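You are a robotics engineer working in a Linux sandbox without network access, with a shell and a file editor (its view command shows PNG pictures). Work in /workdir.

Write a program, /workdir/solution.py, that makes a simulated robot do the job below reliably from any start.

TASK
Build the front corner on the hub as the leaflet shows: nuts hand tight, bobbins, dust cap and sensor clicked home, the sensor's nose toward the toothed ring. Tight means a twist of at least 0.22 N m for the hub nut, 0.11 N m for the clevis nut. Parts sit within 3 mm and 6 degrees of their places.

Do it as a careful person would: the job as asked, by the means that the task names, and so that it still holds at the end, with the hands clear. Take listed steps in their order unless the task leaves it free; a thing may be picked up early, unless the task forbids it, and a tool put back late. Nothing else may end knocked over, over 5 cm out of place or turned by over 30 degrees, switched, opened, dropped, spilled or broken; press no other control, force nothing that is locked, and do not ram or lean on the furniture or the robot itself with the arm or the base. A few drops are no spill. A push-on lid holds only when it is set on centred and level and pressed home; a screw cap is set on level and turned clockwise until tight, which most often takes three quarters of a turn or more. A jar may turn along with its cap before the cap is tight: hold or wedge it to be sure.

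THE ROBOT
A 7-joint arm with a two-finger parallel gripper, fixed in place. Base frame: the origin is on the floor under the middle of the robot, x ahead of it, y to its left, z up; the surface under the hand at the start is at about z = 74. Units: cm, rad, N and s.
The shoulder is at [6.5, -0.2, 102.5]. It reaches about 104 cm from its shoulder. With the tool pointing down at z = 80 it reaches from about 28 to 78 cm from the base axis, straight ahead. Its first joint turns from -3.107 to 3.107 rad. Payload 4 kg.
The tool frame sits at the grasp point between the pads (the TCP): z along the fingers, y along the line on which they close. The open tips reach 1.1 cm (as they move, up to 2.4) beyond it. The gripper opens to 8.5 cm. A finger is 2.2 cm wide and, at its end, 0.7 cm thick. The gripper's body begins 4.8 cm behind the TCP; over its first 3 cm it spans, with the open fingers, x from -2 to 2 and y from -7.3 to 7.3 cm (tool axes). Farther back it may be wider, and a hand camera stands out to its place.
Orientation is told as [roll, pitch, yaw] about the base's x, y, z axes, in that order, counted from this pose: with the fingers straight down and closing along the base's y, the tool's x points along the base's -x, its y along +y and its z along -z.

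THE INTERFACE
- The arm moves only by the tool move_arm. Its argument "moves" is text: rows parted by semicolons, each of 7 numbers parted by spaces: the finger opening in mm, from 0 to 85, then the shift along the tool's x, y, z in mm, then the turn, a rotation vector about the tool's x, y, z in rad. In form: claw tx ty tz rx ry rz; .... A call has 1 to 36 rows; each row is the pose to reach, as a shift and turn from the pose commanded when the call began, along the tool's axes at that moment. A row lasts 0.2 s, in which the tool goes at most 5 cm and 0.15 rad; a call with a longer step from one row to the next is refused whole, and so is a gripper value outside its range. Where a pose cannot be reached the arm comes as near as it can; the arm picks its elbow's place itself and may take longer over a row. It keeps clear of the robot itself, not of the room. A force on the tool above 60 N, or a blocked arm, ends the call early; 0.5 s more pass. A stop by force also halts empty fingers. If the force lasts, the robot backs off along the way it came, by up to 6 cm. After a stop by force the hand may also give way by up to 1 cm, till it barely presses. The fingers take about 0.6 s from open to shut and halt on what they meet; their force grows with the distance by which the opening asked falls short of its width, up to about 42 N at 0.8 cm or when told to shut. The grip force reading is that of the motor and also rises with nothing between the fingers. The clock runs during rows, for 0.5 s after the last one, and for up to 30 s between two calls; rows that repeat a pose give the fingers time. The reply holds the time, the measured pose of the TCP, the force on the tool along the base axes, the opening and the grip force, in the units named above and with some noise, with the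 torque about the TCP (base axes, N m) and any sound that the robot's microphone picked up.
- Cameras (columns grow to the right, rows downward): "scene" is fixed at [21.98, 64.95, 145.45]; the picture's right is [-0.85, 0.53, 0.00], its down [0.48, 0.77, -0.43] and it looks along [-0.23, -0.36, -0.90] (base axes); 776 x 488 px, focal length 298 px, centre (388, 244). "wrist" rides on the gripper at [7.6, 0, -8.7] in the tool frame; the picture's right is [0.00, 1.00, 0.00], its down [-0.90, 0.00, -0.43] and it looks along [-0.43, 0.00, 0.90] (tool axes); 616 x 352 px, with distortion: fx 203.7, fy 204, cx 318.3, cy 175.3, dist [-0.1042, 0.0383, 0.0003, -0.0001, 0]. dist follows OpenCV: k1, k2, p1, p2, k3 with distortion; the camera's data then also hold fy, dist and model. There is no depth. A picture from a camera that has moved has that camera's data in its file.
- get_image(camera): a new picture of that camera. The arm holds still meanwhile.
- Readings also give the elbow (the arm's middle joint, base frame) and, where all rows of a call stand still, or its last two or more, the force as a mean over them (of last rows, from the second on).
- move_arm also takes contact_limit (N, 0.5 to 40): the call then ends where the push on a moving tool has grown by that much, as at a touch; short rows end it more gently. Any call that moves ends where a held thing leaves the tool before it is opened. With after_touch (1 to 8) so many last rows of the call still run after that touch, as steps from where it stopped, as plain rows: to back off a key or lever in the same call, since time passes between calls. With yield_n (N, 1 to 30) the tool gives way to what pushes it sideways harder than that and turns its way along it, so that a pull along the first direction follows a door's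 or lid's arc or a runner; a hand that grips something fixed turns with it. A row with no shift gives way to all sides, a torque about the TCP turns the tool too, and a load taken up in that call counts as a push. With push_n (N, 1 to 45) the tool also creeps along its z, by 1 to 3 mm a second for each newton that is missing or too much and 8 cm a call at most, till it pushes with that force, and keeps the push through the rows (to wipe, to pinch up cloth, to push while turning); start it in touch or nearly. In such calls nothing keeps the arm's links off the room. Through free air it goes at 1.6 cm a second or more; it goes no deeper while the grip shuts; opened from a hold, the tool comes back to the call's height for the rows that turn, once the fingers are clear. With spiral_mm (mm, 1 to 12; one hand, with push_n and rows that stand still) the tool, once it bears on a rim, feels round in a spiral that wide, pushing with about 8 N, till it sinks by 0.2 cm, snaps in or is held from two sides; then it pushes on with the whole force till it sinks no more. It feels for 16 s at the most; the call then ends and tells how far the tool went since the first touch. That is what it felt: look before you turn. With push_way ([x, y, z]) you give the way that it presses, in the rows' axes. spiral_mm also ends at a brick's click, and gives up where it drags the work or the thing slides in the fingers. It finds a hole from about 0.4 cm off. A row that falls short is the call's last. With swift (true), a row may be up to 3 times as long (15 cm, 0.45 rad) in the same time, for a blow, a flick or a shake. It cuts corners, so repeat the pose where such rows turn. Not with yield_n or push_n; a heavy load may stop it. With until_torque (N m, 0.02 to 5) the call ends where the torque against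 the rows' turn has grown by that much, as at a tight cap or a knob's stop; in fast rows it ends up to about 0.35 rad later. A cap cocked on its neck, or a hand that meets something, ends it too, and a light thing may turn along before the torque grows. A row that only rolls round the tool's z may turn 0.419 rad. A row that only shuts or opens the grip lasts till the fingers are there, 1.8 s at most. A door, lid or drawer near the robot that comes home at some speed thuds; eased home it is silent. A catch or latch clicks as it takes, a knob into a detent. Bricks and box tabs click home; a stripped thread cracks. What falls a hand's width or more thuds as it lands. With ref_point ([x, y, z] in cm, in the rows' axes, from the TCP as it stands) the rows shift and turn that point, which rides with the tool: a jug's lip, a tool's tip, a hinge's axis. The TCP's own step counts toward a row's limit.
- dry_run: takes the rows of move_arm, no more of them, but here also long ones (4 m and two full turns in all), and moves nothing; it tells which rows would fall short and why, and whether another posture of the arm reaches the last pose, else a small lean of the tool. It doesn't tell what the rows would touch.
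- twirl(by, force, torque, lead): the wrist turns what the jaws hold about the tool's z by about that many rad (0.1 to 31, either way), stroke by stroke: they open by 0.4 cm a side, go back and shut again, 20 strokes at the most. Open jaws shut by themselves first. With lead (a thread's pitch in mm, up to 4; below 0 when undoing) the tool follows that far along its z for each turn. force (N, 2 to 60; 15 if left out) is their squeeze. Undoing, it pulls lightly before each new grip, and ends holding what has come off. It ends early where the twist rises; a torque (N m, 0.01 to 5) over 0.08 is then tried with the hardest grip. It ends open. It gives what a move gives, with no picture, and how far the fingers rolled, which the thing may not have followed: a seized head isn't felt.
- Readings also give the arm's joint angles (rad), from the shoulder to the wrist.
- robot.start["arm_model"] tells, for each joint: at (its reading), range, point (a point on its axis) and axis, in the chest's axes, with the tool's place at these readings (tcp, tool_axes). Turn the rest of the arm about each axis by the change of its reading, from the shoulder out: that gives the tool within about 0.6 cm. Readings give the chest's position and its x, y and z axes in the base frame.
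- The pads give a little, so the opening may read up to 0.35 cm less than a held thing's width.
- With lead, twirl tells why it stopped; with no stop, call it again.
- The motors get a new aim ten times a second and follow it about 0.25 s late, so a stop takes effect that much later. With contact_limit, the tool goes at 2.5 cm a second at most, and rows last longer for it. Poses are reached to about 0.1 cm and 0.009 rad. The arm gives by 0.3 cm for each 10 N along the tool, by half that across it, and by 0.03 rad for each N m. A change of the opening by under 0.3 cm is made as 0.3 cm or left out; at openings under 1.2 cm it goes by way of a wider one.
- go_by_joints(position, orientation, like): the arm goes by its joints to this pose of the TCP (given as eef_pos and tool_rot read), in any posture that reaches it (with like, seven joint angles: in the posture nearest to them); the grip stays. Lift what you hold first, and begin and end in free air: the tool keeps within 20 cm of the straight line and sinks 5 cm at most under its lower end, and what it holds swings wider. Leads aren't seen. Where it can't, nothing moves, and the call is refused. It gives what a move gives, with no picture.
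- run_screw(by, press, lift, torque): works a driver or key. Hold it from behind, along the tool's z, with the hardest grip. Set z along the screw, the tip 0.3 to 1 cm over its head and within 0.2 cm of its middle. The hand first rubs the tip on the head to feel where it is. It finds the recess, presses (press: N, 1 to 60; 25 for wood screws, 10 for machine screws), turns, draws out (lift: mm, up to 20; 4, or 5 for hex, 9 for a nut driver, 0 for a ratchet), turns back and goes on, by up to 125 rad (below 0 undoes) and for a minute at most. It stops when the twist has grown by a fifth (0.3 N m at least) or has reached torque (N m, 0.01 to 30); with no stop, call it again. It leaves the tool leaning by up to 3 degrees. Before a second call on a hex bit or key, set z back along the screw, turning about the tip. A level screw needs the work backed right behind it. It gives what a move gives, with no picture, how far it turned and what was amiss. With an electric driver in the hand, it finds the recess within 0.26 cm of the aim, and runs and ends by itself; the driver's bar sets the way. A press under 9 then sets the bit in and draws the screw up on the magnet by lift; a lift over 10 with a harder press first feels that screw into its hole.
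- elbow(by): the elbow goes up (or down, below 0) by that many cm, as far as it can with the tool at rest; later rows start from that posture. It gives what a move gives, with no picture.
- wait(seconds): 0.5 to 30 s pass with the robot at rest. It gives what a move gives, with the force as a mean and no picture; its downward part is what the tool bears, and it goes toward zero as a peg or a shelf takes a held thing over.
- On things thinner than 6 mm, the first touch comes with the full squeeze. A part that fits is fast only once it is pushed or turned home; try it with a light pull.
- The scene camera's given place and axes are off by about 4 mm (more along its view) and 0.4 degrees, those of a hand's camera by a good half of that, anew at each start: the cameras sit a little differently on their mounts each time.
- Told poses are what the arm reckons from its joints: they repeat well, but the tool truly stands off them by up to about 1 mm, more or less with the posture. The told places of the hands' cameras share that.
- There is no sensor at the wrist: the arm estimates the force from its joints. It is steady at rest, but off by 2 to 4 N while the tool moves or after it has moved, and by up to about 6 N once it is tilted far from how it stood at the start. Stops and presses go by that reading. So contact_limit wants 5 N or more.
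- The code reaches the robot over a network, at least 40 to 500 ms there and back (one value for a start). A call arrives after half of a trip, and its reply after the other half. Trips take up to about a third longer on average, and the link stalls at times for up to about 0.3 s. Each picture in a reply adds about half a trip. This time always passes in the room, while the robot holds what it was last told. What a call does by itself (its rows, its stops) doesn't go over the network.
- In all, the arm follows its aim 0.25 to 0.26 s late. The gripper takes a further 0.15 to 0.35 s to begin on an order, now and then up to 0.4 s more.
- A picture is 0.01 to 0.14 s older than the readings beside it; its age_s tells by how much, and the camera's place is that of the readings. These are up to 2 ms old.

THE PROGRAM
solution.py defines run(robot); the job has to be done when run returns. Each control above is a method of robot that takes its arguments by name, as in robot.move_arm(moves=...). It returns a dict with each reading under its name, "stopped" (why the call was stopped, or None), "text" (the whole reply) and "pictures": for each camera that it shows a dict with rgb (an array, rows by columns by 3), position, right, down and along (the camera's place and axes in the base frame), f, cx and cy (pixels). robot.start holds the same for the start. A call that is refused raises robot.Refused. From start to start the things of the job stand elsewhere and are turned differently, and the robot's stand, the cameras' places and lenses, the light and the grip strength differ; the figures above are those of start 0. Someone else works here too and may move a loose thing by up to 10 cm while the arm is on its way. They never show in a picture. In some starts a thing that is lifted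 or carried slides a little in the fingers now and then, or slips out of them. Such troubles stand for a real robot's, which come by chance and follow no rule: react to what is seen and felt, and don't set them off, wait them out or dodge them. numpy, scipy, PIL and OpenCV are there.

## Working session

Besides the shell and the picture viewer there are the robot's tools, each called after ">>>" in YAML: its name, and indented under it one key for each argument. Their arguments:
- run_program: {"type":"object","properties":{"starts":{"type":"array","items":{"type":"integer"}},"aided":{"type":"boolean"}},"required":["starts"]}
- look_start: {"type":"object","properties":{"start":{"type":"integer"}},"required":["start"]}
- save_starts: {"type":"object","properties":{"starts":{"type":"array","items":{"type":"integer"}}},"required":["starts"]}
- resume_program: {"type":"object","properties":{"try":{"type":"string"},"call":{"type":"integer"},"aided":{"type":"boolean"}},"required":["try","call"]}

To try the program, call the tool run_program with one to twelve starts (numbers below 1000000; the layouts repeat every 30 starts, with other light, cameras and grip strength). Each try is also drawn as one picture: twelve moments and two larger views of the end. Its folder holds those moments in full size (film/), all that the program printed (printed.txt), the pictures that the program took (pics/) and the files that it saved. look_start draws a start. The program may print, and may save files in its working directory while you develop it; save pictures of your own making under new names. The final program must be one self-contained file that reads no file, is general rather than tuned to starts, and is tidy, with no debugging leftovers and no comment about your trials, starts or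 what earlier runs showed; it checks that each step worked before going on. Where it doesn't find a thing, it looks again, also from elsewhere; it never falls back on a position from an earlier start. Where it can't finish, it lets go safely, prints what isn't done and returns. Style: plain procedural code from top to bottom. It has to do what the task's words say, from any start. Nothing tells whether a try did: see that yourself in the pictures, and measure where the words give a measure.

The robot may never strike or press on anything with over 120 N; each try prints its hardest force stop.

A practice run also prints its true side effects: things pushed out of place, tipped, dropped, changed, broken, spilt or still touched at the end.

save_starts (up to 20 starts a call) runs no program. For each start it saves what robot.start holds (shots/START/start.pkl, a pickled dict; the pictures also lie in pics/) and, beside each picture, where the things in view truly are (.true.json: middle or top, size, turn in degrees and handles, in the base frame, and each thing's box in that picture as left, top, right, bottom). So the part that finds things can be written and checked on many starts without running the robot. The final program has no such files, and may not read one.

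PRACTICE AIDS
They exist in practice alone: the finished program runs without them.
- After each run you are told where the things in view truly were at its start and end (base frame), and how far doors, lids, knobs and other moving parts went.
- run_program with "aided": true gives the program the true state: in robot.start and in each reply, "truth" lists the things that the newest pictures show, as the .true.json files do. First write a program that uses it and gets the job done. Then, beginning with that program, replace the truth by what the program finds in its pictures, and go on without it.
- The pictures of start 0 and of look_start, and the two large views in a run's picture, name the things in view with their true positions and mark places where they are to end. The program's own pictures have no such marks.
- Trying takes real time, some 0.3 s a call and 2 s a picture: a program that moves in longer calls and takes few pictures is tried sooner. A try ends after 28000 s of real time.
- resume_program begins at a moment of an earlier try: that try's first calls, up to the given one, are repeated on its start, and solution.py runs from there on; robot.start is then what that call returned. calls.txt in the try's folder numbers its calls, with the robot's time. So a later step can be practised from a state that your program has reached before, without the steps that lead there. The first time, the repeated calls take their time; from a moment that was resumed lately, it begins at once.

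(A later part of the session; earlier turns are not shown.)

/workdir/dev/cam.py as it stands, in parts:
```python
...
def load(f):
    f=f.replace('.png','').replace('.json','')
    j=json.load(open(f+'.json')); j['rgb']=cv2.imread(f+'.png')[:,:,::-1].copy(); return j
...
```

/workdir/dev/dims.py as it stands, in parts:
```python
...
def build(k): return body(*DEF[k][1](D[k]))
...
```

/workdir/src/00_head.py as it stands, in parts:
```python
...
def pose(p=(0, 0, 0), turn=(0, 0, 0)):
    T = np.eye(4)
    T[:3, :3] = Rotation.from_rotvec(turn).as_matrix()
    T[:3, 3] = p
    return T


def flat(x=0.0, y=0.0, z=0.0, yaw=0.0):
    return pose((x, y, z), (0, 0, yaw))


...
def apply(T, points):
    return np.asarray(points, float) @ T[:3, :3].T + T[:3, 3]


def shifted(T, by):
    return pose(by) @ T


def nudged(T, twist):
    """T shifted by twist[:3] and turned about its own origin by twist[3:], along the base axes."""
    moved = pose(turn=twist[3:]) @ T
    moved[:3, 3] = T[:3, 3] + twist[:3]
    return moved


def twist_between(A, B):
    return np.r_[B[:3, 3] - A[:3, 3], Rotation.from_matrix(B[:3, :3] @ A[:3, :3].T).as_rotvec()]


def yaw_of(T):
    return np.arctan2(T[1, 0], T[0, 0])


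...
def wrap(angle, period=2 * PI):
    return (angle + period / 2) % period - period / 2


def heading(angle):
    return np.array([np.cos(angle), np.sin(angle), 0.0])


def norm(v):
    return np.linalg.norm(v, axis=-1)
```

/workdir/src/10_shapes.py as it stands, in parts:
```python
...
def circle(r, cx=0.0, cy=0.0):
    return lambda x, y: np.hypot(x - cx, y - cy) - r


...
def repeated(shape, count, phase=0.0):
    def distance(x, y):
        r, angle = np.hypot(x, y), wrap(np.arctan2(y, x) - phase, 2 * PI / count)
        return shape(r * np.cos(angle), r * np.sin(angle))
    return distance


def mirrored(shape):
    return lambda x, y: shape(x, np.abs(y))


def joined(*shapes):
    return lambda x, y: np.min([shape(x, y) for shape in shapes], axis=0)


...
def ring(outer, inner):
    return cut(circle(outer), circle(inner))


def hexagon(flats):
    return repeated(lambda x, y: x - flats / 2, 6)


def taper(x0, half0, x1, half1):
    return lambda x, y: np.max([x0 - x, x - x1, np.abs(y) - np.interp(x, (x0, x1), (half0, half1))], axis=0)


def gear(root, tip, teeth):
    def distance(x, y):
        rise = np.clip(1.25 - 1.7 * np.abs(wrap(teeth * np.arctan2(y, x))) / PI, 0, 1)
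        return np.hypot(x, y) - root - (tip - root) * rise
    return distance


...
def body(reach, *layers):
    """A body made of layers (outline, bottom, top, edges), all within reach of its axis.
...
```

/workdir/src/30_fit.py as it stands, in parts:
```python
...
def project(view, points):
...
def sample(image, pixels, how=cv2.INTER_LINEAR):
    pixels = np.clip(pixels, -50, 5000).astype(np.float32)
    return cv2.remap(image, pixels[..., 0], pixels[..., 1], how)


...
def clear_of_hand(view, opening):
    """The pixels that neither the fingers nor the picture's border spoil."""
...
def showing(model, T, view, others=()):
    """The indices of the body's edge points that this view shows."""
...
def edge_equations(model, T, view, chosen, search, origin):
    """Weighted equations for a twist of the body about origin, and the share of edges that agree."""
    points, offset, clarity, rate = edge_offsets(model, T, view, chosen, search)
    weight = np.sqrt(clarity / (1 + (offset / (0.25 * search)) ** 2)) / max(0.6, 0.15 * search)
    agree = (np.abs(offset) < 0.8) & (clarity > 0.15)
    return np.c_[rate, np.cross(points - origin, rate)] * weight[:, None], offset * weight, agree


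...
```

View /workdir/view/b.jpg

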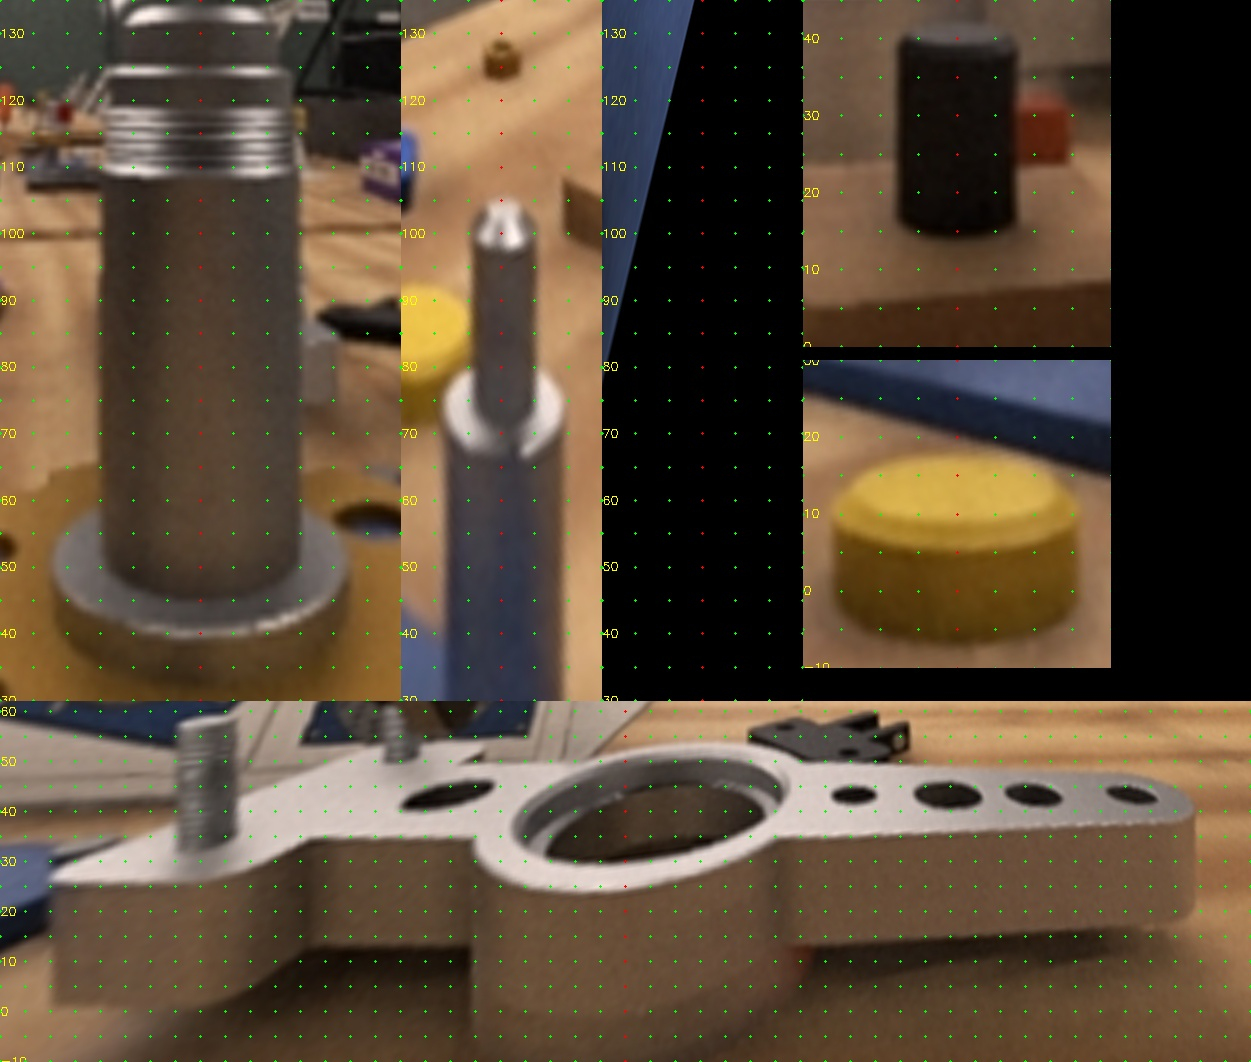

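```bash
cd /workdir
cat > src/20_parts.py <<'E'
# ---------------------------------------------------------------- the things of the job

STUD_X, STUD_Y = -80.0, 22.0
BOBBIN_CIRCLE = 56.25
NOTCHES = repeated(circle(6.3, BOBBIN_CIRCLE), 6, PI / 6)
STUD_HOLES = mirrored(circle(4.25, 0, STUD_Y))
PAD = box(-15, 15, -33, 33, 5.3)
DRILLINGS = [repeated(circle(2.1, 69.15 + 7 * row), 18, np.radians(5 * row)) for row in range(3)]
UPRIGHT_FACE = joined(circle(35.65), box(-70, 39, -19.1, 19.1), taper(38.3, 19.1, 110, 13), circle(13, 110),
                      box(-97, -63, -34, 34, 6))
UPRIGHT_HOLES = [circle(29.5), circle(8.7, -50), circle(5.2, 45), circle(7.8, 67), circle(6.3, 87), circle(5.3, 110)]

# The hub's frame lies on the bench under the spindle, with x toward the tall pin.
HUB = body(140, (box(-86.4, 128.8, -82.5, 82.5), 0, 7.6, 't'), (circle(48), 7.6, 25, ''),
           (repeated(circle(6, 76.4), 3), 7.6, 40.4, 't'),
           (cut(circle(55.9), NOTCHES, repeated(circle(7.4, 40.2), 6)), 40.6, 45.6, 't'),
           (circle(22), 45.6, 52, ''), (circle(15), 52, 125, ''), (circle(12), 125, 135, ''),
           (circle(9, 110), 7.6, 74, ''), (circle(4.7, 110), 74, 104, ''))

# A part's frame lies in its underside.
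MODELS = {
    'brake disc': body(94, (cut(ring(90.1, 56.4), NOTCHES, *DRILLINGS), 0, 4.6, 'T')),
    'bobbin': body(12, (ring(9.5, 3.5), 10, 18, 'tb'), (circle(6), 0, 10, '')),
    'seal ring': body(28, (ring(25.05, 15.4), 1, 6.8, 'tb')),
    'bearing': body(30, (ring(27.5, 15.3), 0, 11.5, ''), (ring(23.9, 19.15), 11.5, 12.7, 'T')),
    'spacer': body(22, (ring(19.35, 16.0), 0, 14, 'tb')),
    'upright': body(126, (cut(UPRIGHT_FACE, *UPRIGHT_HOLES), 13, 35, 'T'), (ring(35.6, 23), 0, 26, ''),
                    (mirrored(circle(4, STUD_X, STUD_Y)), 35, 59, '')),
    'toothed ring': body(31, (cut(gear(24.9, 28, 24), circle(15.4)), 0, 10, 't')),
    'hub nut': body(27, (cut(hexagon(41), circle(14.7)), 0, 12, 'Tb')),
    'dust cap': body(19, (circle(16), 0, 11, 'tb'), (circle(14), 11, 13.5, 't')),
    'sensor': body(18, (circle(7.9), 12, 34.5, 'tb'), (box(-14.5, 0, -3.9, 3.9), 19, 26.5, 't'),
                   (circle(5), 0, 12, '')),
    'shim': body(37, (cut(PAD, STUD_HOLES), 0, 3, 'tb')),
    'clevis': body(50, (cut(joined(PAD, mirrored(box(-45.9, 0, 7.9, 15, 1.5)), box(-19, 0, -12, 12)), STUD_HOLES),
                        0, 11.8, 't')),
    'clevis nut': body(11, (cut(hexagon(13.8), circle(4.15)), 0, 11, 'T')),
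}


E
cat > src/40_motion.py <<'E'
# ---------------------------------------------------------------- moving the arm

SHOULDER = np.array([60.0, 0.0, 1025.0])
WRIST_BEHIND_TCP = 310.0
ARM_SPAN = 718.0
CAMERA_ON_TOOL = pose((75.8, 0, -86.5), (0, -0.4453, 0)) @ flat(yaw=PI / 2)


def hand_at(place, yaw, tilt=0.0):
    """A tool pose with the fingers down, the camera toward yaw, and the fingers tilted that way."""
    return flat(*place, yaw) @ pose(turn=(PI, 0, 0)) @ pose(turn=(0, tilt, 0))


def bearing_of(place):
    return np.arctan2(place[1] - SHOULDER[1], place[0] - SHOULDER[0])


def wrist_turn(T):
    return wrap(yaw_of(T) - bearing_of(T[:3, 3]))


def stretch(T):
    return norm(apply(T, (0, 0, -WRIST_BEHIND_TCP)) - SHOULDER)


def reachable(T):
    return 290 < stretch(T) < ARM_SPAN and abs(wrist_turn(T)) < 2.75


def note(job, reply):
    """Takes the readings of a reply."""
    job['tool'] = pose(np.multiply(reply['eef_pos'], 10), Rotation.from_euler('xyz', reply['tool_rot']).as_rotvec())
    job['tool'] = job['tool'] @ pose(turn=(0, PI, 0))
    job['opening'] = reply['width'] * 10
    job['reply'] = reply
    log(job, reply)  # DEV
    return reply


def send(job, poses, **options):
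    """One call of move_arm through these poses. job['aim'] follows the commanded pose."""
    begin = job['aim']
    rows = [np.r_[job['claw'], twist_between(pose(), inv(begin) @ T)] for T in poses]
    moves = '; '.join(' '.join(f'{value:.5f}' for value in row) for row in rows)
    reply = note(job, job['robot'].move_arm(moves=moves, **options))
    job['aim'] = poses[-1]
    line = poses[-1][:3, 3] - begin[:3, 3]
    if reply['stopped'] and "row's line" in reply['stopped'] and norm(line) > 0.1:
        job['aim'] = shifted(begin, line * (line @ (job['tool'][:3, 3] - begin[:3, 3])) / (line @ line))
    elif reply['stopped'] or 'push_n' in options:
        job['aim'] = job['tool']
    return reply


def way(begin, end, step=45.0):
    """Rows along a straight line; the wrist turns the way that keeps it off its stop."""
    yaws = [bearing_of(T[:3, 3]) + wrist_turn(T) for T in (begin, end)]
    leans = [twist_between(pose(), inv(hand_at(T[:3, 3], yaw_of(T))) @ T)[3:] for T in (begin, end)]
    turn = abs(yaws[1] - yaws[0]) + norm(leans[1] - leans[0])
    count = int(max(norm(end[:3, 3] - begin[:3, 3]) / step, turn / 0.14)) + 1
    paces = np.r_[0.4, np.ones(count), 0.4] if count > 2 else np.ones(count)
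    return [hand_at(begin[:3, 3] * (1 - s) + end[:3, 3] * s, yaws[0] * (1 - s) + yaws[1] * s)
            @ pose(turn=leans[0] * (1 - s) + leans[1] * s) for s in np.cumsum(paces) / paces.sum()]


def move(job, *stations, step=45.0):
    """Through free air, by way of these poses. Tells whether the arm got there."""
    poses = [T for begin, end in zip((job['aim'],) + stations, stations) for T in way(begin, end, step)]
    while poses:
        count = 1
        while count < min(36, len(poses)) and norm(twist_between(job['aim'], poses[count])[3:]) < 2.9:
            count += 1
        if send(job, poses[:count])['stopped']:
            return False
        poses = poses[count:]
    return True


def as_view(job, picture):
    told = pose(np.multiply(picture['position'], 10))
    told[:3, :3] = Rotation.from_matrix(np.c_[picture['right'], picture['down'], picture['along']]).as_matrix()
    return dict(told=told, camera=told, image=picture['rgb'].astype(np.float32), opening=job['opening'],
                focal=np.array([picture['f'], picture.get('fy', picture['f'])]), read=job['tool'],
                centre=np.array([picture['cx'], picture['cy']]) - 0.5, dist=picture.get('dist', np.zeros(5)),
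                clear=np.ones(picture['rgb'].shape[:2], np.uint8))


def mounted(job, view):
    """Gives a view of the wrist camera the place that the calibration finds for it."""
    told = shifted(view['told'], -job['camera shift'])
    view['tool'], view['camera'] = told @ inv(CAMERA_ON_TOOL), told @ job['mount']
    view['clear'] = clear_of_hand(view, view['opening'])
    return view


def look(job):
    view = mounted(job, as_view(job, job['robot'].get_image(camera='wrist')['pictures']['wrist']))
    keep(job, view)  # DEV
    return view


E
cat > dev/devlog.py <<'E'
import pickle, sys, os, time
np.set_printoptions(suppress=True, linewidth=220, precision=2)
KEPT = []; LOG = open('log.txt', 'w'); CALLS = [0]
def dbg(*a): print(*a, file=LOG, flush=True)
def where():
    f = sys._getframe(2); names = []
    while f and f.f_code.co_name != 'run' and len(names) < 6:
        names.append(f.f_code.co_name); f = f.f_back
    return '<'.join([n for n in names if n not in ('note', 'send', 'look')][:3])
def log(job, r):
    known = ('clock', 'eef_pos', 'tool_rot', 'wrist_force', 'ft_torque', 'width', 'grip_force', 'joint', 'elbow:', 'chest')
    extra = ' | '.join(l for l in r['text'].split('\n') if not l.startswith(known))
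    extra = extra.replace("the force on the tool changed by as much as was asked; the commanded pose now lies on the row's line, as far along as the tool got", 'touch')
    p = apply(inv(job['hub']), job['tool'][:3, 3]) if 'hub' in job else job['tool'][:3, 3]
    dbg(f"  #{CALLS[0]} t={r['clock']} {where()} p={p.round(1)} w={wrist_turn(job['tool']):.2f} F={r['wrist_force']} M={r['ft_torque']} o={r['width']} g={r['grip_force']} q3={r['joint angles'][2]} {extra}")
    CALLS[0] += 1
def keep(job, view):
    dbg(f"  #{CALLS[0]} picture {len(KEPT)} {where()}"); CALLS[0] += 1
    view['tag'] = where(); view['fits'] = []; KEPT.append(view)
def dump(job=None):
    out = [{k: (cv2.imencode('.png', x.astype(np.uint8))[1] if k in ('image', 'clear') else x) for k, x in v.items() if k not in ('tints',)} for v in KEPT]
    pickle.dump(out, open('views.pkl', 'wb'))
E
cat >> dev/util.py <<'E'
def loadviews(run):
    V = pickle.load(open(glob.glob(f'runs/{run}*/views.pkl')[-1], 'rb'))
    for v in V: v['image'] = cv2.imdecode(v['image'], -1).astype(np.float32); v['clear'] = cv2.imdecode(v['clear'], -1)
    return V
def dbg(*a): print(*a)
E
python3 - <<'E'
import json,numpy as np
H={0:(392,432),1:(488,393),2:(382,502),3:(380,364),4:(462,361),5:(418,402),6:(530,361),7:(350,470),8:(418,468),9:(526,35),10:(490,478),11:(520,425),12:(420,399),13:(384,434),14:(419,329),15:(347,465),16:(314,433),17:(385,365),18:(382,364),19:(384,436),20:(385,360),21:(459,440),22:(424,396),23:(531,31),24:(422,470),25:(530,34),26:(421,392),27:(632,-15),28:(488,397),29:(680,86)}
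out=[]
for s in range(30):
    a=np.radians(-90 if H[s][1]<100 else -45); u=np.array([np.cos(a),np.sin(a)]); v=np.array([-u[1],u[0]]); h=np.array(H[s])-15*u
    T={}
    for c in ('scene','wrist'):
        for t in json.load(open(f'/workdir/shots/{s}/pics/000_{c}.true.json'))['things']: T[(t['name'],tuple(t['centre']))]=t
    for t in T.values():
        p=np.array(t['centre'][:2])*10; out.append((t['name'],(p-h)@u,(p-h)@v,np.hypot(p[0]-60,p[1])))
        if 'upright' in t['name']: print(s,round(out[-1][3]),round((t['yaw']-np.degrees(np.arctan2(p[1],p[0]-60))+180)%360-180),end='; ')
print()
for n in sorted({o[0] for o in out}):
    A=np.array([o[1:] for o in out if o[0]==n]); print(n,A.min(0).round(),A.max(0).round())
E
```

```text
0 768 -104; 1 753 -55; 2 684 -47; 3 688 -16; 4 725 108; 5 724 117; 6 752 133; 7 697 -116; 8 861 -40; 9 692 37; 10 792 99; 11 857 -145; 12 666 -70; 13 607 -86; 14 741 -52; 15 645 121; 16 577 86; 17 727 -43; 18 674 -44; 19 610 -75; 20 619 137; 21 708 -97; 22 712 -88; 23 630 -87; 24 801 -31; 25 725 102; 26 670 134; 27 777 141; 28 765 89; 29 755 93; 
ball joint clevis [ 165. -166.  420.] [568. 156. 729.]
bearing spacer [-164. -229.  317.] [284. 147. 724.]
camber shim [ 246. -138.  441.] [415.  59. 732.]
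clevis nut [ 324. -187.  427.] [460.  18. 631.]
drive bobbin [-428. -189.  437.] [-221.  -86.  706.]
dust cap [  61. -144.  340.] [200. -59. 490.]
floating brake disc [-341.   14.  571.] [-191.   70.  775.]
front upright [191.  40. 577.] [435. 233. 861.]
hub nut [ 163. -173.  333.] [297. -40. 645.]
leaflet [103. 294. 788.] [109. 320. 808.]
seal ring [-248. -181.  353.] [-117.  -24.  591.]
sensor rest [217. -75. 497.] [286.  69. 579.]
shim rest [ 320. -138.  441.] [390. -63. 559.]
speed sensor [214. -75. 496.] [282.  70. 578.]
toothed speed ring [  46. -183.  304.] [ 178. -125.  498.]
wheel bearing [-198. -202.  320.] [ 89. 156. 827.]
```

```bash
cd /workdir
python3 - <<'E'
s=open('/workdir/src/40_motion.py').read()
s=s.replace("""for T in way(begin, end, step)]
    while poses:""","""for T in way(begin, end, step)]
    poses += [poses[-1]] * 2
    while poses:""")
s=s.replace("""    view = mounted(job, as_view(job, job['robot'].get_image(camera='wrist')['pictures']['wrist']))
    keep(job, view)  # DEV
    return view
""","""    view = as_view(job, job['robot'].get_image(camera='wrist')['pictures']['wrist'])
    job['camera shifts'].append((view['told'] - job['tool'] @ CAMERA_ON_TOOL)[:3, 3])
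    keep(job, view)  # DEV
    return mounted(job, view)
""").replace("-job['camera shift'])","-np.median(job['camera shifts'], axis=0))").replace(" read=job['tool'],","")
open('/workdir/src/40_motion.py','w').write(s)
E
cat > src/50_hub.py <<'E'
# ---------------------------------------------------------------- finding the hub, calibrating the camera

class Unfinished(Exception):
    """The job cannot go on."""


def ground_grid(centre, half, cell):
    x, y = np.meshgrid(*[np.arange(-half, half + cell / 2, cell)] * 2)
    return np.stack([x, y, 0 * x], axis=-1) + centre


def from_above(view, grid):
    """The picture laid onto a level grid of points, and where it covers that grid."""
    pixels = project(view, grid)
    return sample(view['image'], pixels), sample(view['clear'], pixels, cv2.INTER_NEAREST) > 0


def spot_hub(view, bench):
    """The rough pose of the hub, from its blue plate and the golden carrier off that plate's middle."""
    grid = ground_grid(SHOULDER * (1, 1, 0) + (bench + 8) * UP, 900, 2)
    image, seen = from_above(view, grid)
    red, green, blue = np.moveaxis(image, 2, 0)
    mask = cv2.morphologyEx(((blue > 1.3 * red + 5) & (green > red) & seen).astype(np.uint8), cv2.MORPH_OPEN,
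                            np.ones((3, 3), np.uint8))
    mask = cv2.morphologyEx(mask, cv2.MORPH_CLOSE, np.ones((5, 5), np.uint8))
    for loop in sorted(cv2.findContours(mask, cv2.RETR_EXTERNAL, cv2.CHAIN_APPROX_SIMPLE)[0],
                       key=cv2.contourArea, reverse=True):
        middle, (length, width), angle = cv2.minAreaRect(loop)
        if length < width:
            length, width, angle = width, length, angle + 90
        if 95 < length < 135 and 70 < width < 100:
            plate = flat(*(grid[0, 0, :2] + 2 * np.array(middle)), bench, np.radians(angle))
            ends = [plate @ flat(yaw=turn) @ flat(-21) for turn in (0, PI)]
            rim = [50 * heading(a) + 45 * UP for a in np.arange(0, 2 * PI, 0.1)]
            return max(ends, key=lambda T: np.mean(from_above(view, apply(T, rim)[None])[0] @ (1, 0, -1) > 0))
    return None


def overhead(place, yaw, height, tilt=0.0):
    """The tool pose that has the camera this high straight over a place."""
    T = hand_at(place, yaw, tilt)
    return shifted(T, place + height * UP - (T @ CAMERA_ON_TOOL)[:3, 3])


def take_posture(job, T):
    """To this pose with the elbow up and the wrist in the middle of its range."""
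    angles = Rotation.from_matrix((T @ pose(turn=(0, PI, 0)))[:3, :3]).as_euler('xyz')
    try:
        note(job, job['robot'].go_by_joints(position=(T[:3, 3] / 10).tolist(), orientation=angles.tolist(),
                                            like=[float(bearing_of(T[:3, 3])), 0.3, 0, 1.5, 0, 1.3, 0]))
        job['aim'] = job['tool']
    except job['robot'].Refused:
        move(job, T)


def find_hub(job):
    """Brings the camera over the hub. Returns the hub's rough pose and that view."""
    bench = 740.0
    hints = [spot_hub(as_view(job, picture), bench) for picture in job['robot'].start['pictures'].values()]
    places = [T[:3, 3] for T in hints if T is not None]
    places += [SHOULDER * (1, 1, 0) + 520 * heading(a) + bench * UP for a in (0.8, 0, -0.8, -1.6, 1.6)]
    for place in places:
        out = bearing_of(place)
        take_posture(job, overhead(place - 40 * heading(out), out, 400, 0.35))
        view = look(job)
        hub = spot_hub(view, bench)
        if hub is not None:
            hub, agreement = fit(HUB, hub, [view], (10, 10, 20, 0, 0, 0.1), search=10)
            if agreement > 0.6:
                return hub, view
    raise Unfinished('the hub was not found')


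def calibrate(job):
    """Looks at the hub from several sides; finds its pose and how the camera sits on its mount."""
    hub, view = find_hub(job)
    views = [view]
    place, out = hub[:3, 3], bearing_of(hub[:3, 3])
    for turn, aside, height, tilt in ((-1.7, 15, 265, 0), (1.7, 15, 265, 0), (0, -70, 270, 0.55), (0, 25, 265, 0)):
        move(job, overhead(place + aside * heading(out + turn), out + turn, height + 40 * tilt, tilt))
        views.append(look(job))
    stiffness = 1 / np.array([20, 20, 20, 1e-5, 1e-5, 0.1, 3, 3, 8, 0.006, 0.006, 0.006]) ** 2
    arm_slack = np.diag(np.array([0.2, 0.2, 0.2, 0.0005, 0.0005, 0.0003]) ** 2)
    for search in (10, 10, 6, 6, 4, 4, 2.5, 2.5, 1.5, 1.5, 1.5):
        H, g = np.diag(stiffness), -stiffness * np.r_[np.zeros(6), twist_between(pose(), job['mount'])]
        agreement = []
        for view in views:
            camera = mounted(job, view)['camera']
            A, b, agree = edge_equations(HUB, hub, view, showing(HUB, hub, view), search, camera[:3, 3])
            lever = np.eye(6)
            lever[:3, 3:] = np.cross(np.eye(3), (hub - camera)[:3, 3])
            shares = np.c_[lever, -np.kron(np.eye(2), camera[:3, :3])]
            eased = shares.T @ np.linalg.inv(np.eye(6) + A.T @ A @ arm_slack) @ A.T
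            H, g = H + eased @ A @ shares, g + eased @ b
            agreement.append(agree.mean())
        change = np.linalg.solve(H, g)
        hub, job['mount'] = nudged(hub, change[:6]), job['mount'] @ pose(change[6:9], change[9:])
    dbg('hub', hub[:3, 3], np.degrees(yaw_of(hub)).round(2), 'mount', twist_between(pose(), job['mount']) * [1, 1, 1, 1e3, 1e3, 1e3], np.array(agreement))  # DEV
    if np.mean(agreement) < 0.7:
        raise Unfinished('the hub could not be measured')
    job['hub'], job['bench'] = hub, hub[2, 3]
    return [mounted(job, view) for view in views]


E
cat > dev/e5.py <<'E'
def run(robot):
    job = {'robot': robot, 'claw': 85, 'mount': pose(), 'camera shifts': []}
    note(job, robot.start); job['aim'] = job['tool']
    try:
        calibrate(job); hub = job['hub']; out = yaw_of(hub) + PI / 2
        print('hub', hub[:3, 3], np.degrees(yaw_of(hub)).round(2), 'mount', twist_between(pose(), job['mount']) * [1, 1, 1, 1e3, 1e3, 1e3])
        for u, v, h in ((50, -90, 300), (380, -90, 300), (360, 70, 330), (50, 70, 330), (-260, 70, 330), (-280, -90, 300)):
            for tilt in np.arange(0.3, 0.9, 0.05):
                T = overhead(apply(hub, (u, v, 0)), out, h, tilt)
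                if reachable(T): break
            move(job, T); look(job)
    finally:
        dump()
E
cat > build.sh <<'E'
#!/bin/bash
# build.sh dev [extra files] | final
cd /workdir
if [ "$1" = final ]; then cat src/*.py | grep -v '# DEV$' > solution.py; else shift; cat src/*.py dev/devlog.py "$@" > solution.py; fi
python3 -c "import solution" && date
E
chmod +x build.sh; bash build.sh dev dev/e5.py; python3 - <<'E'
import solution as s, numpy as np, pickle
print(s.CAMERA_ON_TOOL.round(4))
for k in range(30):
    d=pickle.load(open(f'shots/{k}/start.pkl','rb'))
    print(k,[None if T is None else (*T[:2,3].round().astype(int).tolist(),round(np.degrees(s.yaw_of(T)))) for T in [s.spot_hub(s.as_view({'opening':85},p),740) for p in d['pictures'].values()]],end='; ')
E
```

```text
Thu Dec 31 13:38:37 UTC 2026
[[  0.    -0.9   -0.43  75.8 ]
 [  1.     0.     0.     0.  ]
 [  0.    -0.43   0.9  -86.5 ]
 [  0.     0.     0.     1.  ]]
0 [(379, 453, -44), (375, 443, -45)]; 1 [(467, 406, -45), (474, 412, -45)]; 2 [(364, 513, -45), (374, 519, -45)]; 3 [(362, 377, -45), (370, 380, -45)]; 4 [(449, 374, -46), (445, 377, -45)]; 5 [(404, 415, -45), (406, 421, -45)]; 6 [(514, 378, -44), (518, 377, -45)]; 7 [(332, 485, -45), (338, 486, -45)]; 8 [(409, 479, -45), (401, 487, -45)]; 9 [(524, 54, -90), (529, 56, -90)]; 10 [(474, 499, -45), (481, 480, -45)]; 11 [(503, 428, -45), (514, 454, -45)]; 12 [(405, 416, -45), (406, 413, -46)]; 13 [(371, 454, -45), (368, 449, -45)]; 14 [(402, 342, -45), (410, 337, -45)]; 15 [(329, 479, -45), (337, 483, -45)]; 16 [(305, 444, -45), (298, 449, -45)]; 17 [(368, 378, -45), (371, 380, -45)]; 18 [(367, 372, -45), (368, 381, -45)]; 19 [(353, 430, -44), (371, 450, -45)]; 20 [(373, 373, -45), (370, 377, -45)]; 21 [(445, 458, -45), (444, 444, -45)]; 22 [(406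, 412, -45), (410, 411, -45)]; 23 [(532, 51, -90), (533, 52, -90)]; 24 [(409, 489, -45), (405, 483, -45)]; 25 [(517, 53, -90), (531, 57, -90)]; 26 [(410, 397, -45), (404, 415, -45)]; 27 [(633, 12, -90), (633, 6, -90)]; 28 [(475, 414, -45), (471, 410, -45)]; 29 [(676, 108, -90), (682, 108, -90)]; 
```

```bash
cd /workdir && ls && wc -l src/*.py dev/*.py && cat build.sh
```

```text
build.sh
dev
log.txt
mont.py
pics
runs
shots
solution.py
src
start0
view
   69 src/00_head.py
  110 src/10_shapes.py
   40 src/20_parts.py
  108 src/30_fit.py
  103 src/40_motion.py
  104 src/50_hub.py
   50 dev/base0.py
   26 dev/cam.py
   22 dev/devlog.py
   95 dev/dims.py
   17 dev/e1.py
   20 dev/e2.py
   51 dev/e3.py
   37 dev/e4.py
   13 dev/e5.py
   12 dev/show.py
   21 dev/t1.py
   13 dev/tile.py
   30 dev/util.py
  941 total
#!/bin/bash
# build.sh dev [extra files] | final
cd /workdir
if [ "$1" = final ]; then cat src/*.py | grep -v '# DEV$' > solution.py; else shift; cat src/*.py dev/devlog.py "$@" > solution.py; fi
python3 -c "import solution" && date
```

```bash
cd /workdir && cat src/00_head.py src/10_shapes.py src/20_parts.py
```

```text
"""Builds the front corner on the hub, step by step as the leaflet shows.

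Lengths are in mm and poses are 4 x 4 matrices in the base frame. Parts are found by colour and
outline in the wrist camera's pictures, and measured by fitting their edges to those pictures.
"""
import cv2
import numpy as np
from scipy.spatial.transform import Rotation

PI = np.pi
UP = np.array([0.0, 0.0, 1.0])


# ---------------------------------------------------------------- poses

def pose(p=(0, 0, 0), turn=(0, 0, 0)):
    T = np.eye(4)
    T[:3, :3] = Rotation.from_rotvec(turn).as_matrix()
    T[:3, 3] = p
    return T


def flat(x=0.0, y=0.0, z=0.0, yaw=0.0):
    return pose((x, y, z), (0, 0, yaw))


def inv(T):
    return np.linalg.inv(T)


def apply(T, points):
    return np.asarray(points, float) @ T[:3, :3].T + T[:3, 3]


def shifted(T, by):
    return pose(by) @ T


def nudged(T, twist):
    """T shifted by twist[:3] and turned about its own origin by twist[3:], along the base axes."""
    moved = pose(turn=twist[3:]) @ T
    moved[:3, 3] = T[:3, 3] + twist[:3]
    return moved


def twist_between(A, B):
    return np.r_[B[:3, 3] - A[:3, 3], Rotation.from_matrix(B[:3, :3] @ A[:3, :3].T).as_rotvec()]


def yaw_of(T):
    return np.arctan2(T[1, 0], T[0, 0])


def lean_of(T):
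    return np.arccos(np.clip(abs(T[2, 2]), 0, 1))


def wrap(angle, period=2 * PI):
    return (angle + period / 2) % period - period / 2


def heading(angle):
    return np.array([np.cos(angle), np.sin(angle), 0.0])


def norm(v):
    return np.linalg.norm(v, axis=-1)


# ---------------------------------------------------------------- outlines, as signed distances

def circle(r, cx=0.0, cy=0.0):
    return lambda x, y: np.hypot(x - cx, y - cy) - r


def box(x0, x1, y0, y1, corner=0.0):
    def distance(x, y):
        dx = np.maximum(x0 - x, x - x1) + corner
        dy = np.maximum(y0 - y, y - y1) + corner
        return np.hypot(np.maximum(dx, 0), np.maximum(dy, 0)) + np.minimum(np.maximum(dx, dy), 0) - corner
    return distance


def repeated(shape, count, phase=0.0):
    def distance(x, y):
        r, angle = np.hypot(x, y), wrap(np.arctan2(y, x) - phase, 2 * PI / count)
        return shape(r * np.cos(angle), r * np.sin(angle))
    return distance


def mirrored(shape):
    return lambda x, y: shape(x, np.abs(y))


def joined(*shapes):
    return lambda x, y: np.min([shape(x, y) for shape in shapes], axis=0)


def cut(shape, *holes):
    return lambda x, y: np.maximum(shape(x, y), -joined(*holes)(x, y))


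def ring(outer, inner):
    return cut(circle(outer), circle(inner))


def hexagon(flats):
    return repeated(lambda x, y: x - flats / 2, 6)


def taper(x0, half0, x1, half1):
    return lambda x, y: np.max([x0 - x, x - x1, np.abs(y) - np.interp(x, (x0, x1), (half0, half1))], axis=0)


def gear(root, tip, teeth):
    def distance(x, y):
        rise = np.clip(1.25 - 1.7 * np.abs(wrap(teeth * np.arctan2(y, x))) / PI, 0, 1)
        return np.hypot(x, y) - root - (tip - root) * rise
    return distance


def outline(shape, grid, reach, cell, spacing):
    """Points along a shape's outline, and the outward normals there."""
    loops = cv2.findContours((grid < 0).astype(np.uint8), cv2.RETR_LIST, cv2.CHAIN_APPROX_NONE)[0]
    picks = [loop[np.linspace(0, len(loop), max(8, int(len(loop) * cell / spacing)), False).astype(int), 0]
             for loop in loops if len(loop) > 8]
    points = np.vstack(picks) * cell - reach
    for _ in range(4):
        x, y = points.T
        slope = np.c_[shape(x + 0.05, y) - shape(x - 0.05, y), shape(x, y + 0.05) - shape(x, y - 0.05)] / 0.1
        size = np.maximum(norm(slope), 0.3)[:, None]
        points = points - shape(x, y)[:, None] * slope / size ** 2
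    return points, slope / size


def body(reach, *layers):
    """A body made of layers (outline, bottom, top, edges), all within reach of its axis.

    The edges that show in a picture: T all of the top outline, t and b the top and the bottom
    outline where they stand out against what is behind them.
    """
    cell, spacing = max(0.2, reach / 200), np.clip(reach / 40, 0.6, 1.6)
    axis = np.arange(-reach, reach + cell, cell)
    grids, rows = [], []
    for shape, bottom, top, edges in layers:
        grids.append(shape(*np.meshgrid(axis, axis)).astype(np.float32))
        for edge in edges:
            points, normals = outline(shape, grids[-1], reach, cell, spacing)
            tags = [bottom if edge == 'b' else top, 0, edge == 'T', len(grids) - 1]
            tags = np.tile(tags, (len(points), 1))
            rows.append(np.c_[points, tags[:, 0], normals, tags[:, 1:]])
    rows = np.vstack(rows)
    return dict(layers=layers, grids=grids, reach=reach, cell=cell, points=rows[:, :3], normals=rows[:, 3:6],
                creased=rows[:, 6] > 0, layer=rows[:, 7].astype(int), height=max(layer[2] for layer in layers))


def inside(model, layer, points, margin=0.0):
    grid = model['grids'][layer]
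    index = np.rint((points[..., :2] + model['reach']) / model['cell']).astype(int)
    near = np.clip(index, 0, len(grid) - 1)
    return grid[near[..., 1], near[..., 0]] + norm(index - near) * model['cell'] < margin


def pierces(model, starts, ways, near, far):
    """Which of the rays, given in the body's frame, pass through it between these distances."""
    hit = np.zeros(len(starts), bool)
    rise = np.where(np.abs(ways[:, 2]) < 1e-3, 1e-3, ways[:, 2])
    middle = -np.sum(starts * ways, axis=1)
    span = model['reach'] + model['height']
    for layer, (_, bottom, top, _) in enumerate(model['layers']):
        a, b = (bottom + 0.03 - starts[:, 2]) / rise, (top - 0.03 - starts[:, 2]) / rise
        first = np.maximum(np.maximum(np.minimum(a, b), near), middle - span)
        last = np.minimum(np.minimum(np.maximum(a, b), far), middle + span)
        test = np.flatnonzero((last > first) & ~hit)
        steps = first[test, None] + (last - first)[test, None] * np.linspace(0, 1, 10)
        hit[test] = inside(model, layer, starts[test, None] + steps[..., None] * ways[test, None], -0.1).any(axis=1)
    return hit


# ---------------------------------------------------------------- the things of the job

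STUD_X, STUD_Y = -80.0, 22.0
BOBBIN_CIRCLE = 56.25
NOTCHES = repeated(circle(6.3, BOBBIN_CIRCLE), 6, PI / 6)
STUD_HOLES = mirrored(circle(4.25, 0, STUD_Y))
PAD = box(-15, 15, -33, 33, 5.3)
DRILLINGS = [repeated(circle(2.1, 69.15 + 7 * row), 18, np.radians(5 * row)) for row in range(3)]
UPRIGHT_FACE = joined(circle(35.65), box(-70, 39, -19.1, 19.1), taper(38.3, 19.1, 110, 13), circle(13, 110),
                      box(-97, -63, -34, 34, 6))
UPRIGHT_HOLES = [circle(29.5), circle(8.7, -50), circle(5.2, 45), circle(7.8, 67), circle(6.3, 87), circle(5.3, 110)]

# The hub's frame lies on the bench under the spindle, with x toward the tall pin.
HUB = body(140, (box(-86.4, 128.8, -82.5, 82.5), 0, 7.6, 't'), (circle(48), 7.6, 25, ''),
           (repeated(circle(6, 76.4), 3), 7.6, 40.4, 't'),
           (cut(circle(55.9), NOTCHES, repeated(circle(7.4, 40.2), 6)), 40.6, 45.6, 't'),
           (circle(22), 45.6, 52, ''), (circle(15), 52, 125, ''), (circle(12), 125, 135, ''),
           (circle(9, 110), 7.6, 74, ''), (circle(4.7, 110), 74, 104, ''))

# A part's frame lies in its underside.
MODELS = {
    'brake disc': body(94, (cut(ring(90.1, 56.4), NOTCHES, *DRILLINGS), 0, 4.6, 'T')),
    'bobbin': body(12, (ring(9.5, 3.5), 10, 18, 'tb'), (circle(6), 0, 10, '')),
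    'seal ring': body(28, (ring(25.05, 15.4), 1, 6.8, 'tb')),
    'bearing': body(30, (ring(27.5, 15.3), 0, 11.5, ''), (ring(23.9, 19.15), 11.5, 12.7, 'T')),
    'spacer': body(22, (ring(19.35, 16.0), 0, 14, 'tb')),
    'upright': body(126, (cut(UPRIGHT_FACE, *UPRIGHT_HOLES), 13, 35, 'T'), (ring(35.6, 23), 0, 26, ''),
                    (mirrored(circle(4, STUD_X, STUD_Y)), 35, 59, '')),
    'toothed ring': body(31, (cut(gear(24.9, 28, 24), circle(15.4)), 0, 10, 't')),
    'hub nut': body(27, (cut(hexagon(41), circle(14.7)), 0, 12, 'Tb')),
    'dust cap': body(19, (circle(16), 0, 11, 'tb'), (circle(14), 11, 13.5, 't')),
    'sensor': body(18, (circle(7.9), 12, 34.5, 'tb'), (box(-14.5, 0, -3.9, 3.9), 19, 26.5, 't'),
                   (circle(5), 0, 12, '')),
    'shim': body(37, (cut(PAD, STUD_HOLES), 0, 3, 'tb')),
    'clevis': body(50, (cut(joined(PAD, mirrored(box(-45.9, 0, 7.9, 15, 1.5)), box(-19, 0, -12, 12)), STUD_HOLES),
                        0, 11.8, 't')),
    'clevis nut': body(11, (cut(hexagon(13.8), circle(4.15)), 0, 11, 'T')),
}
```

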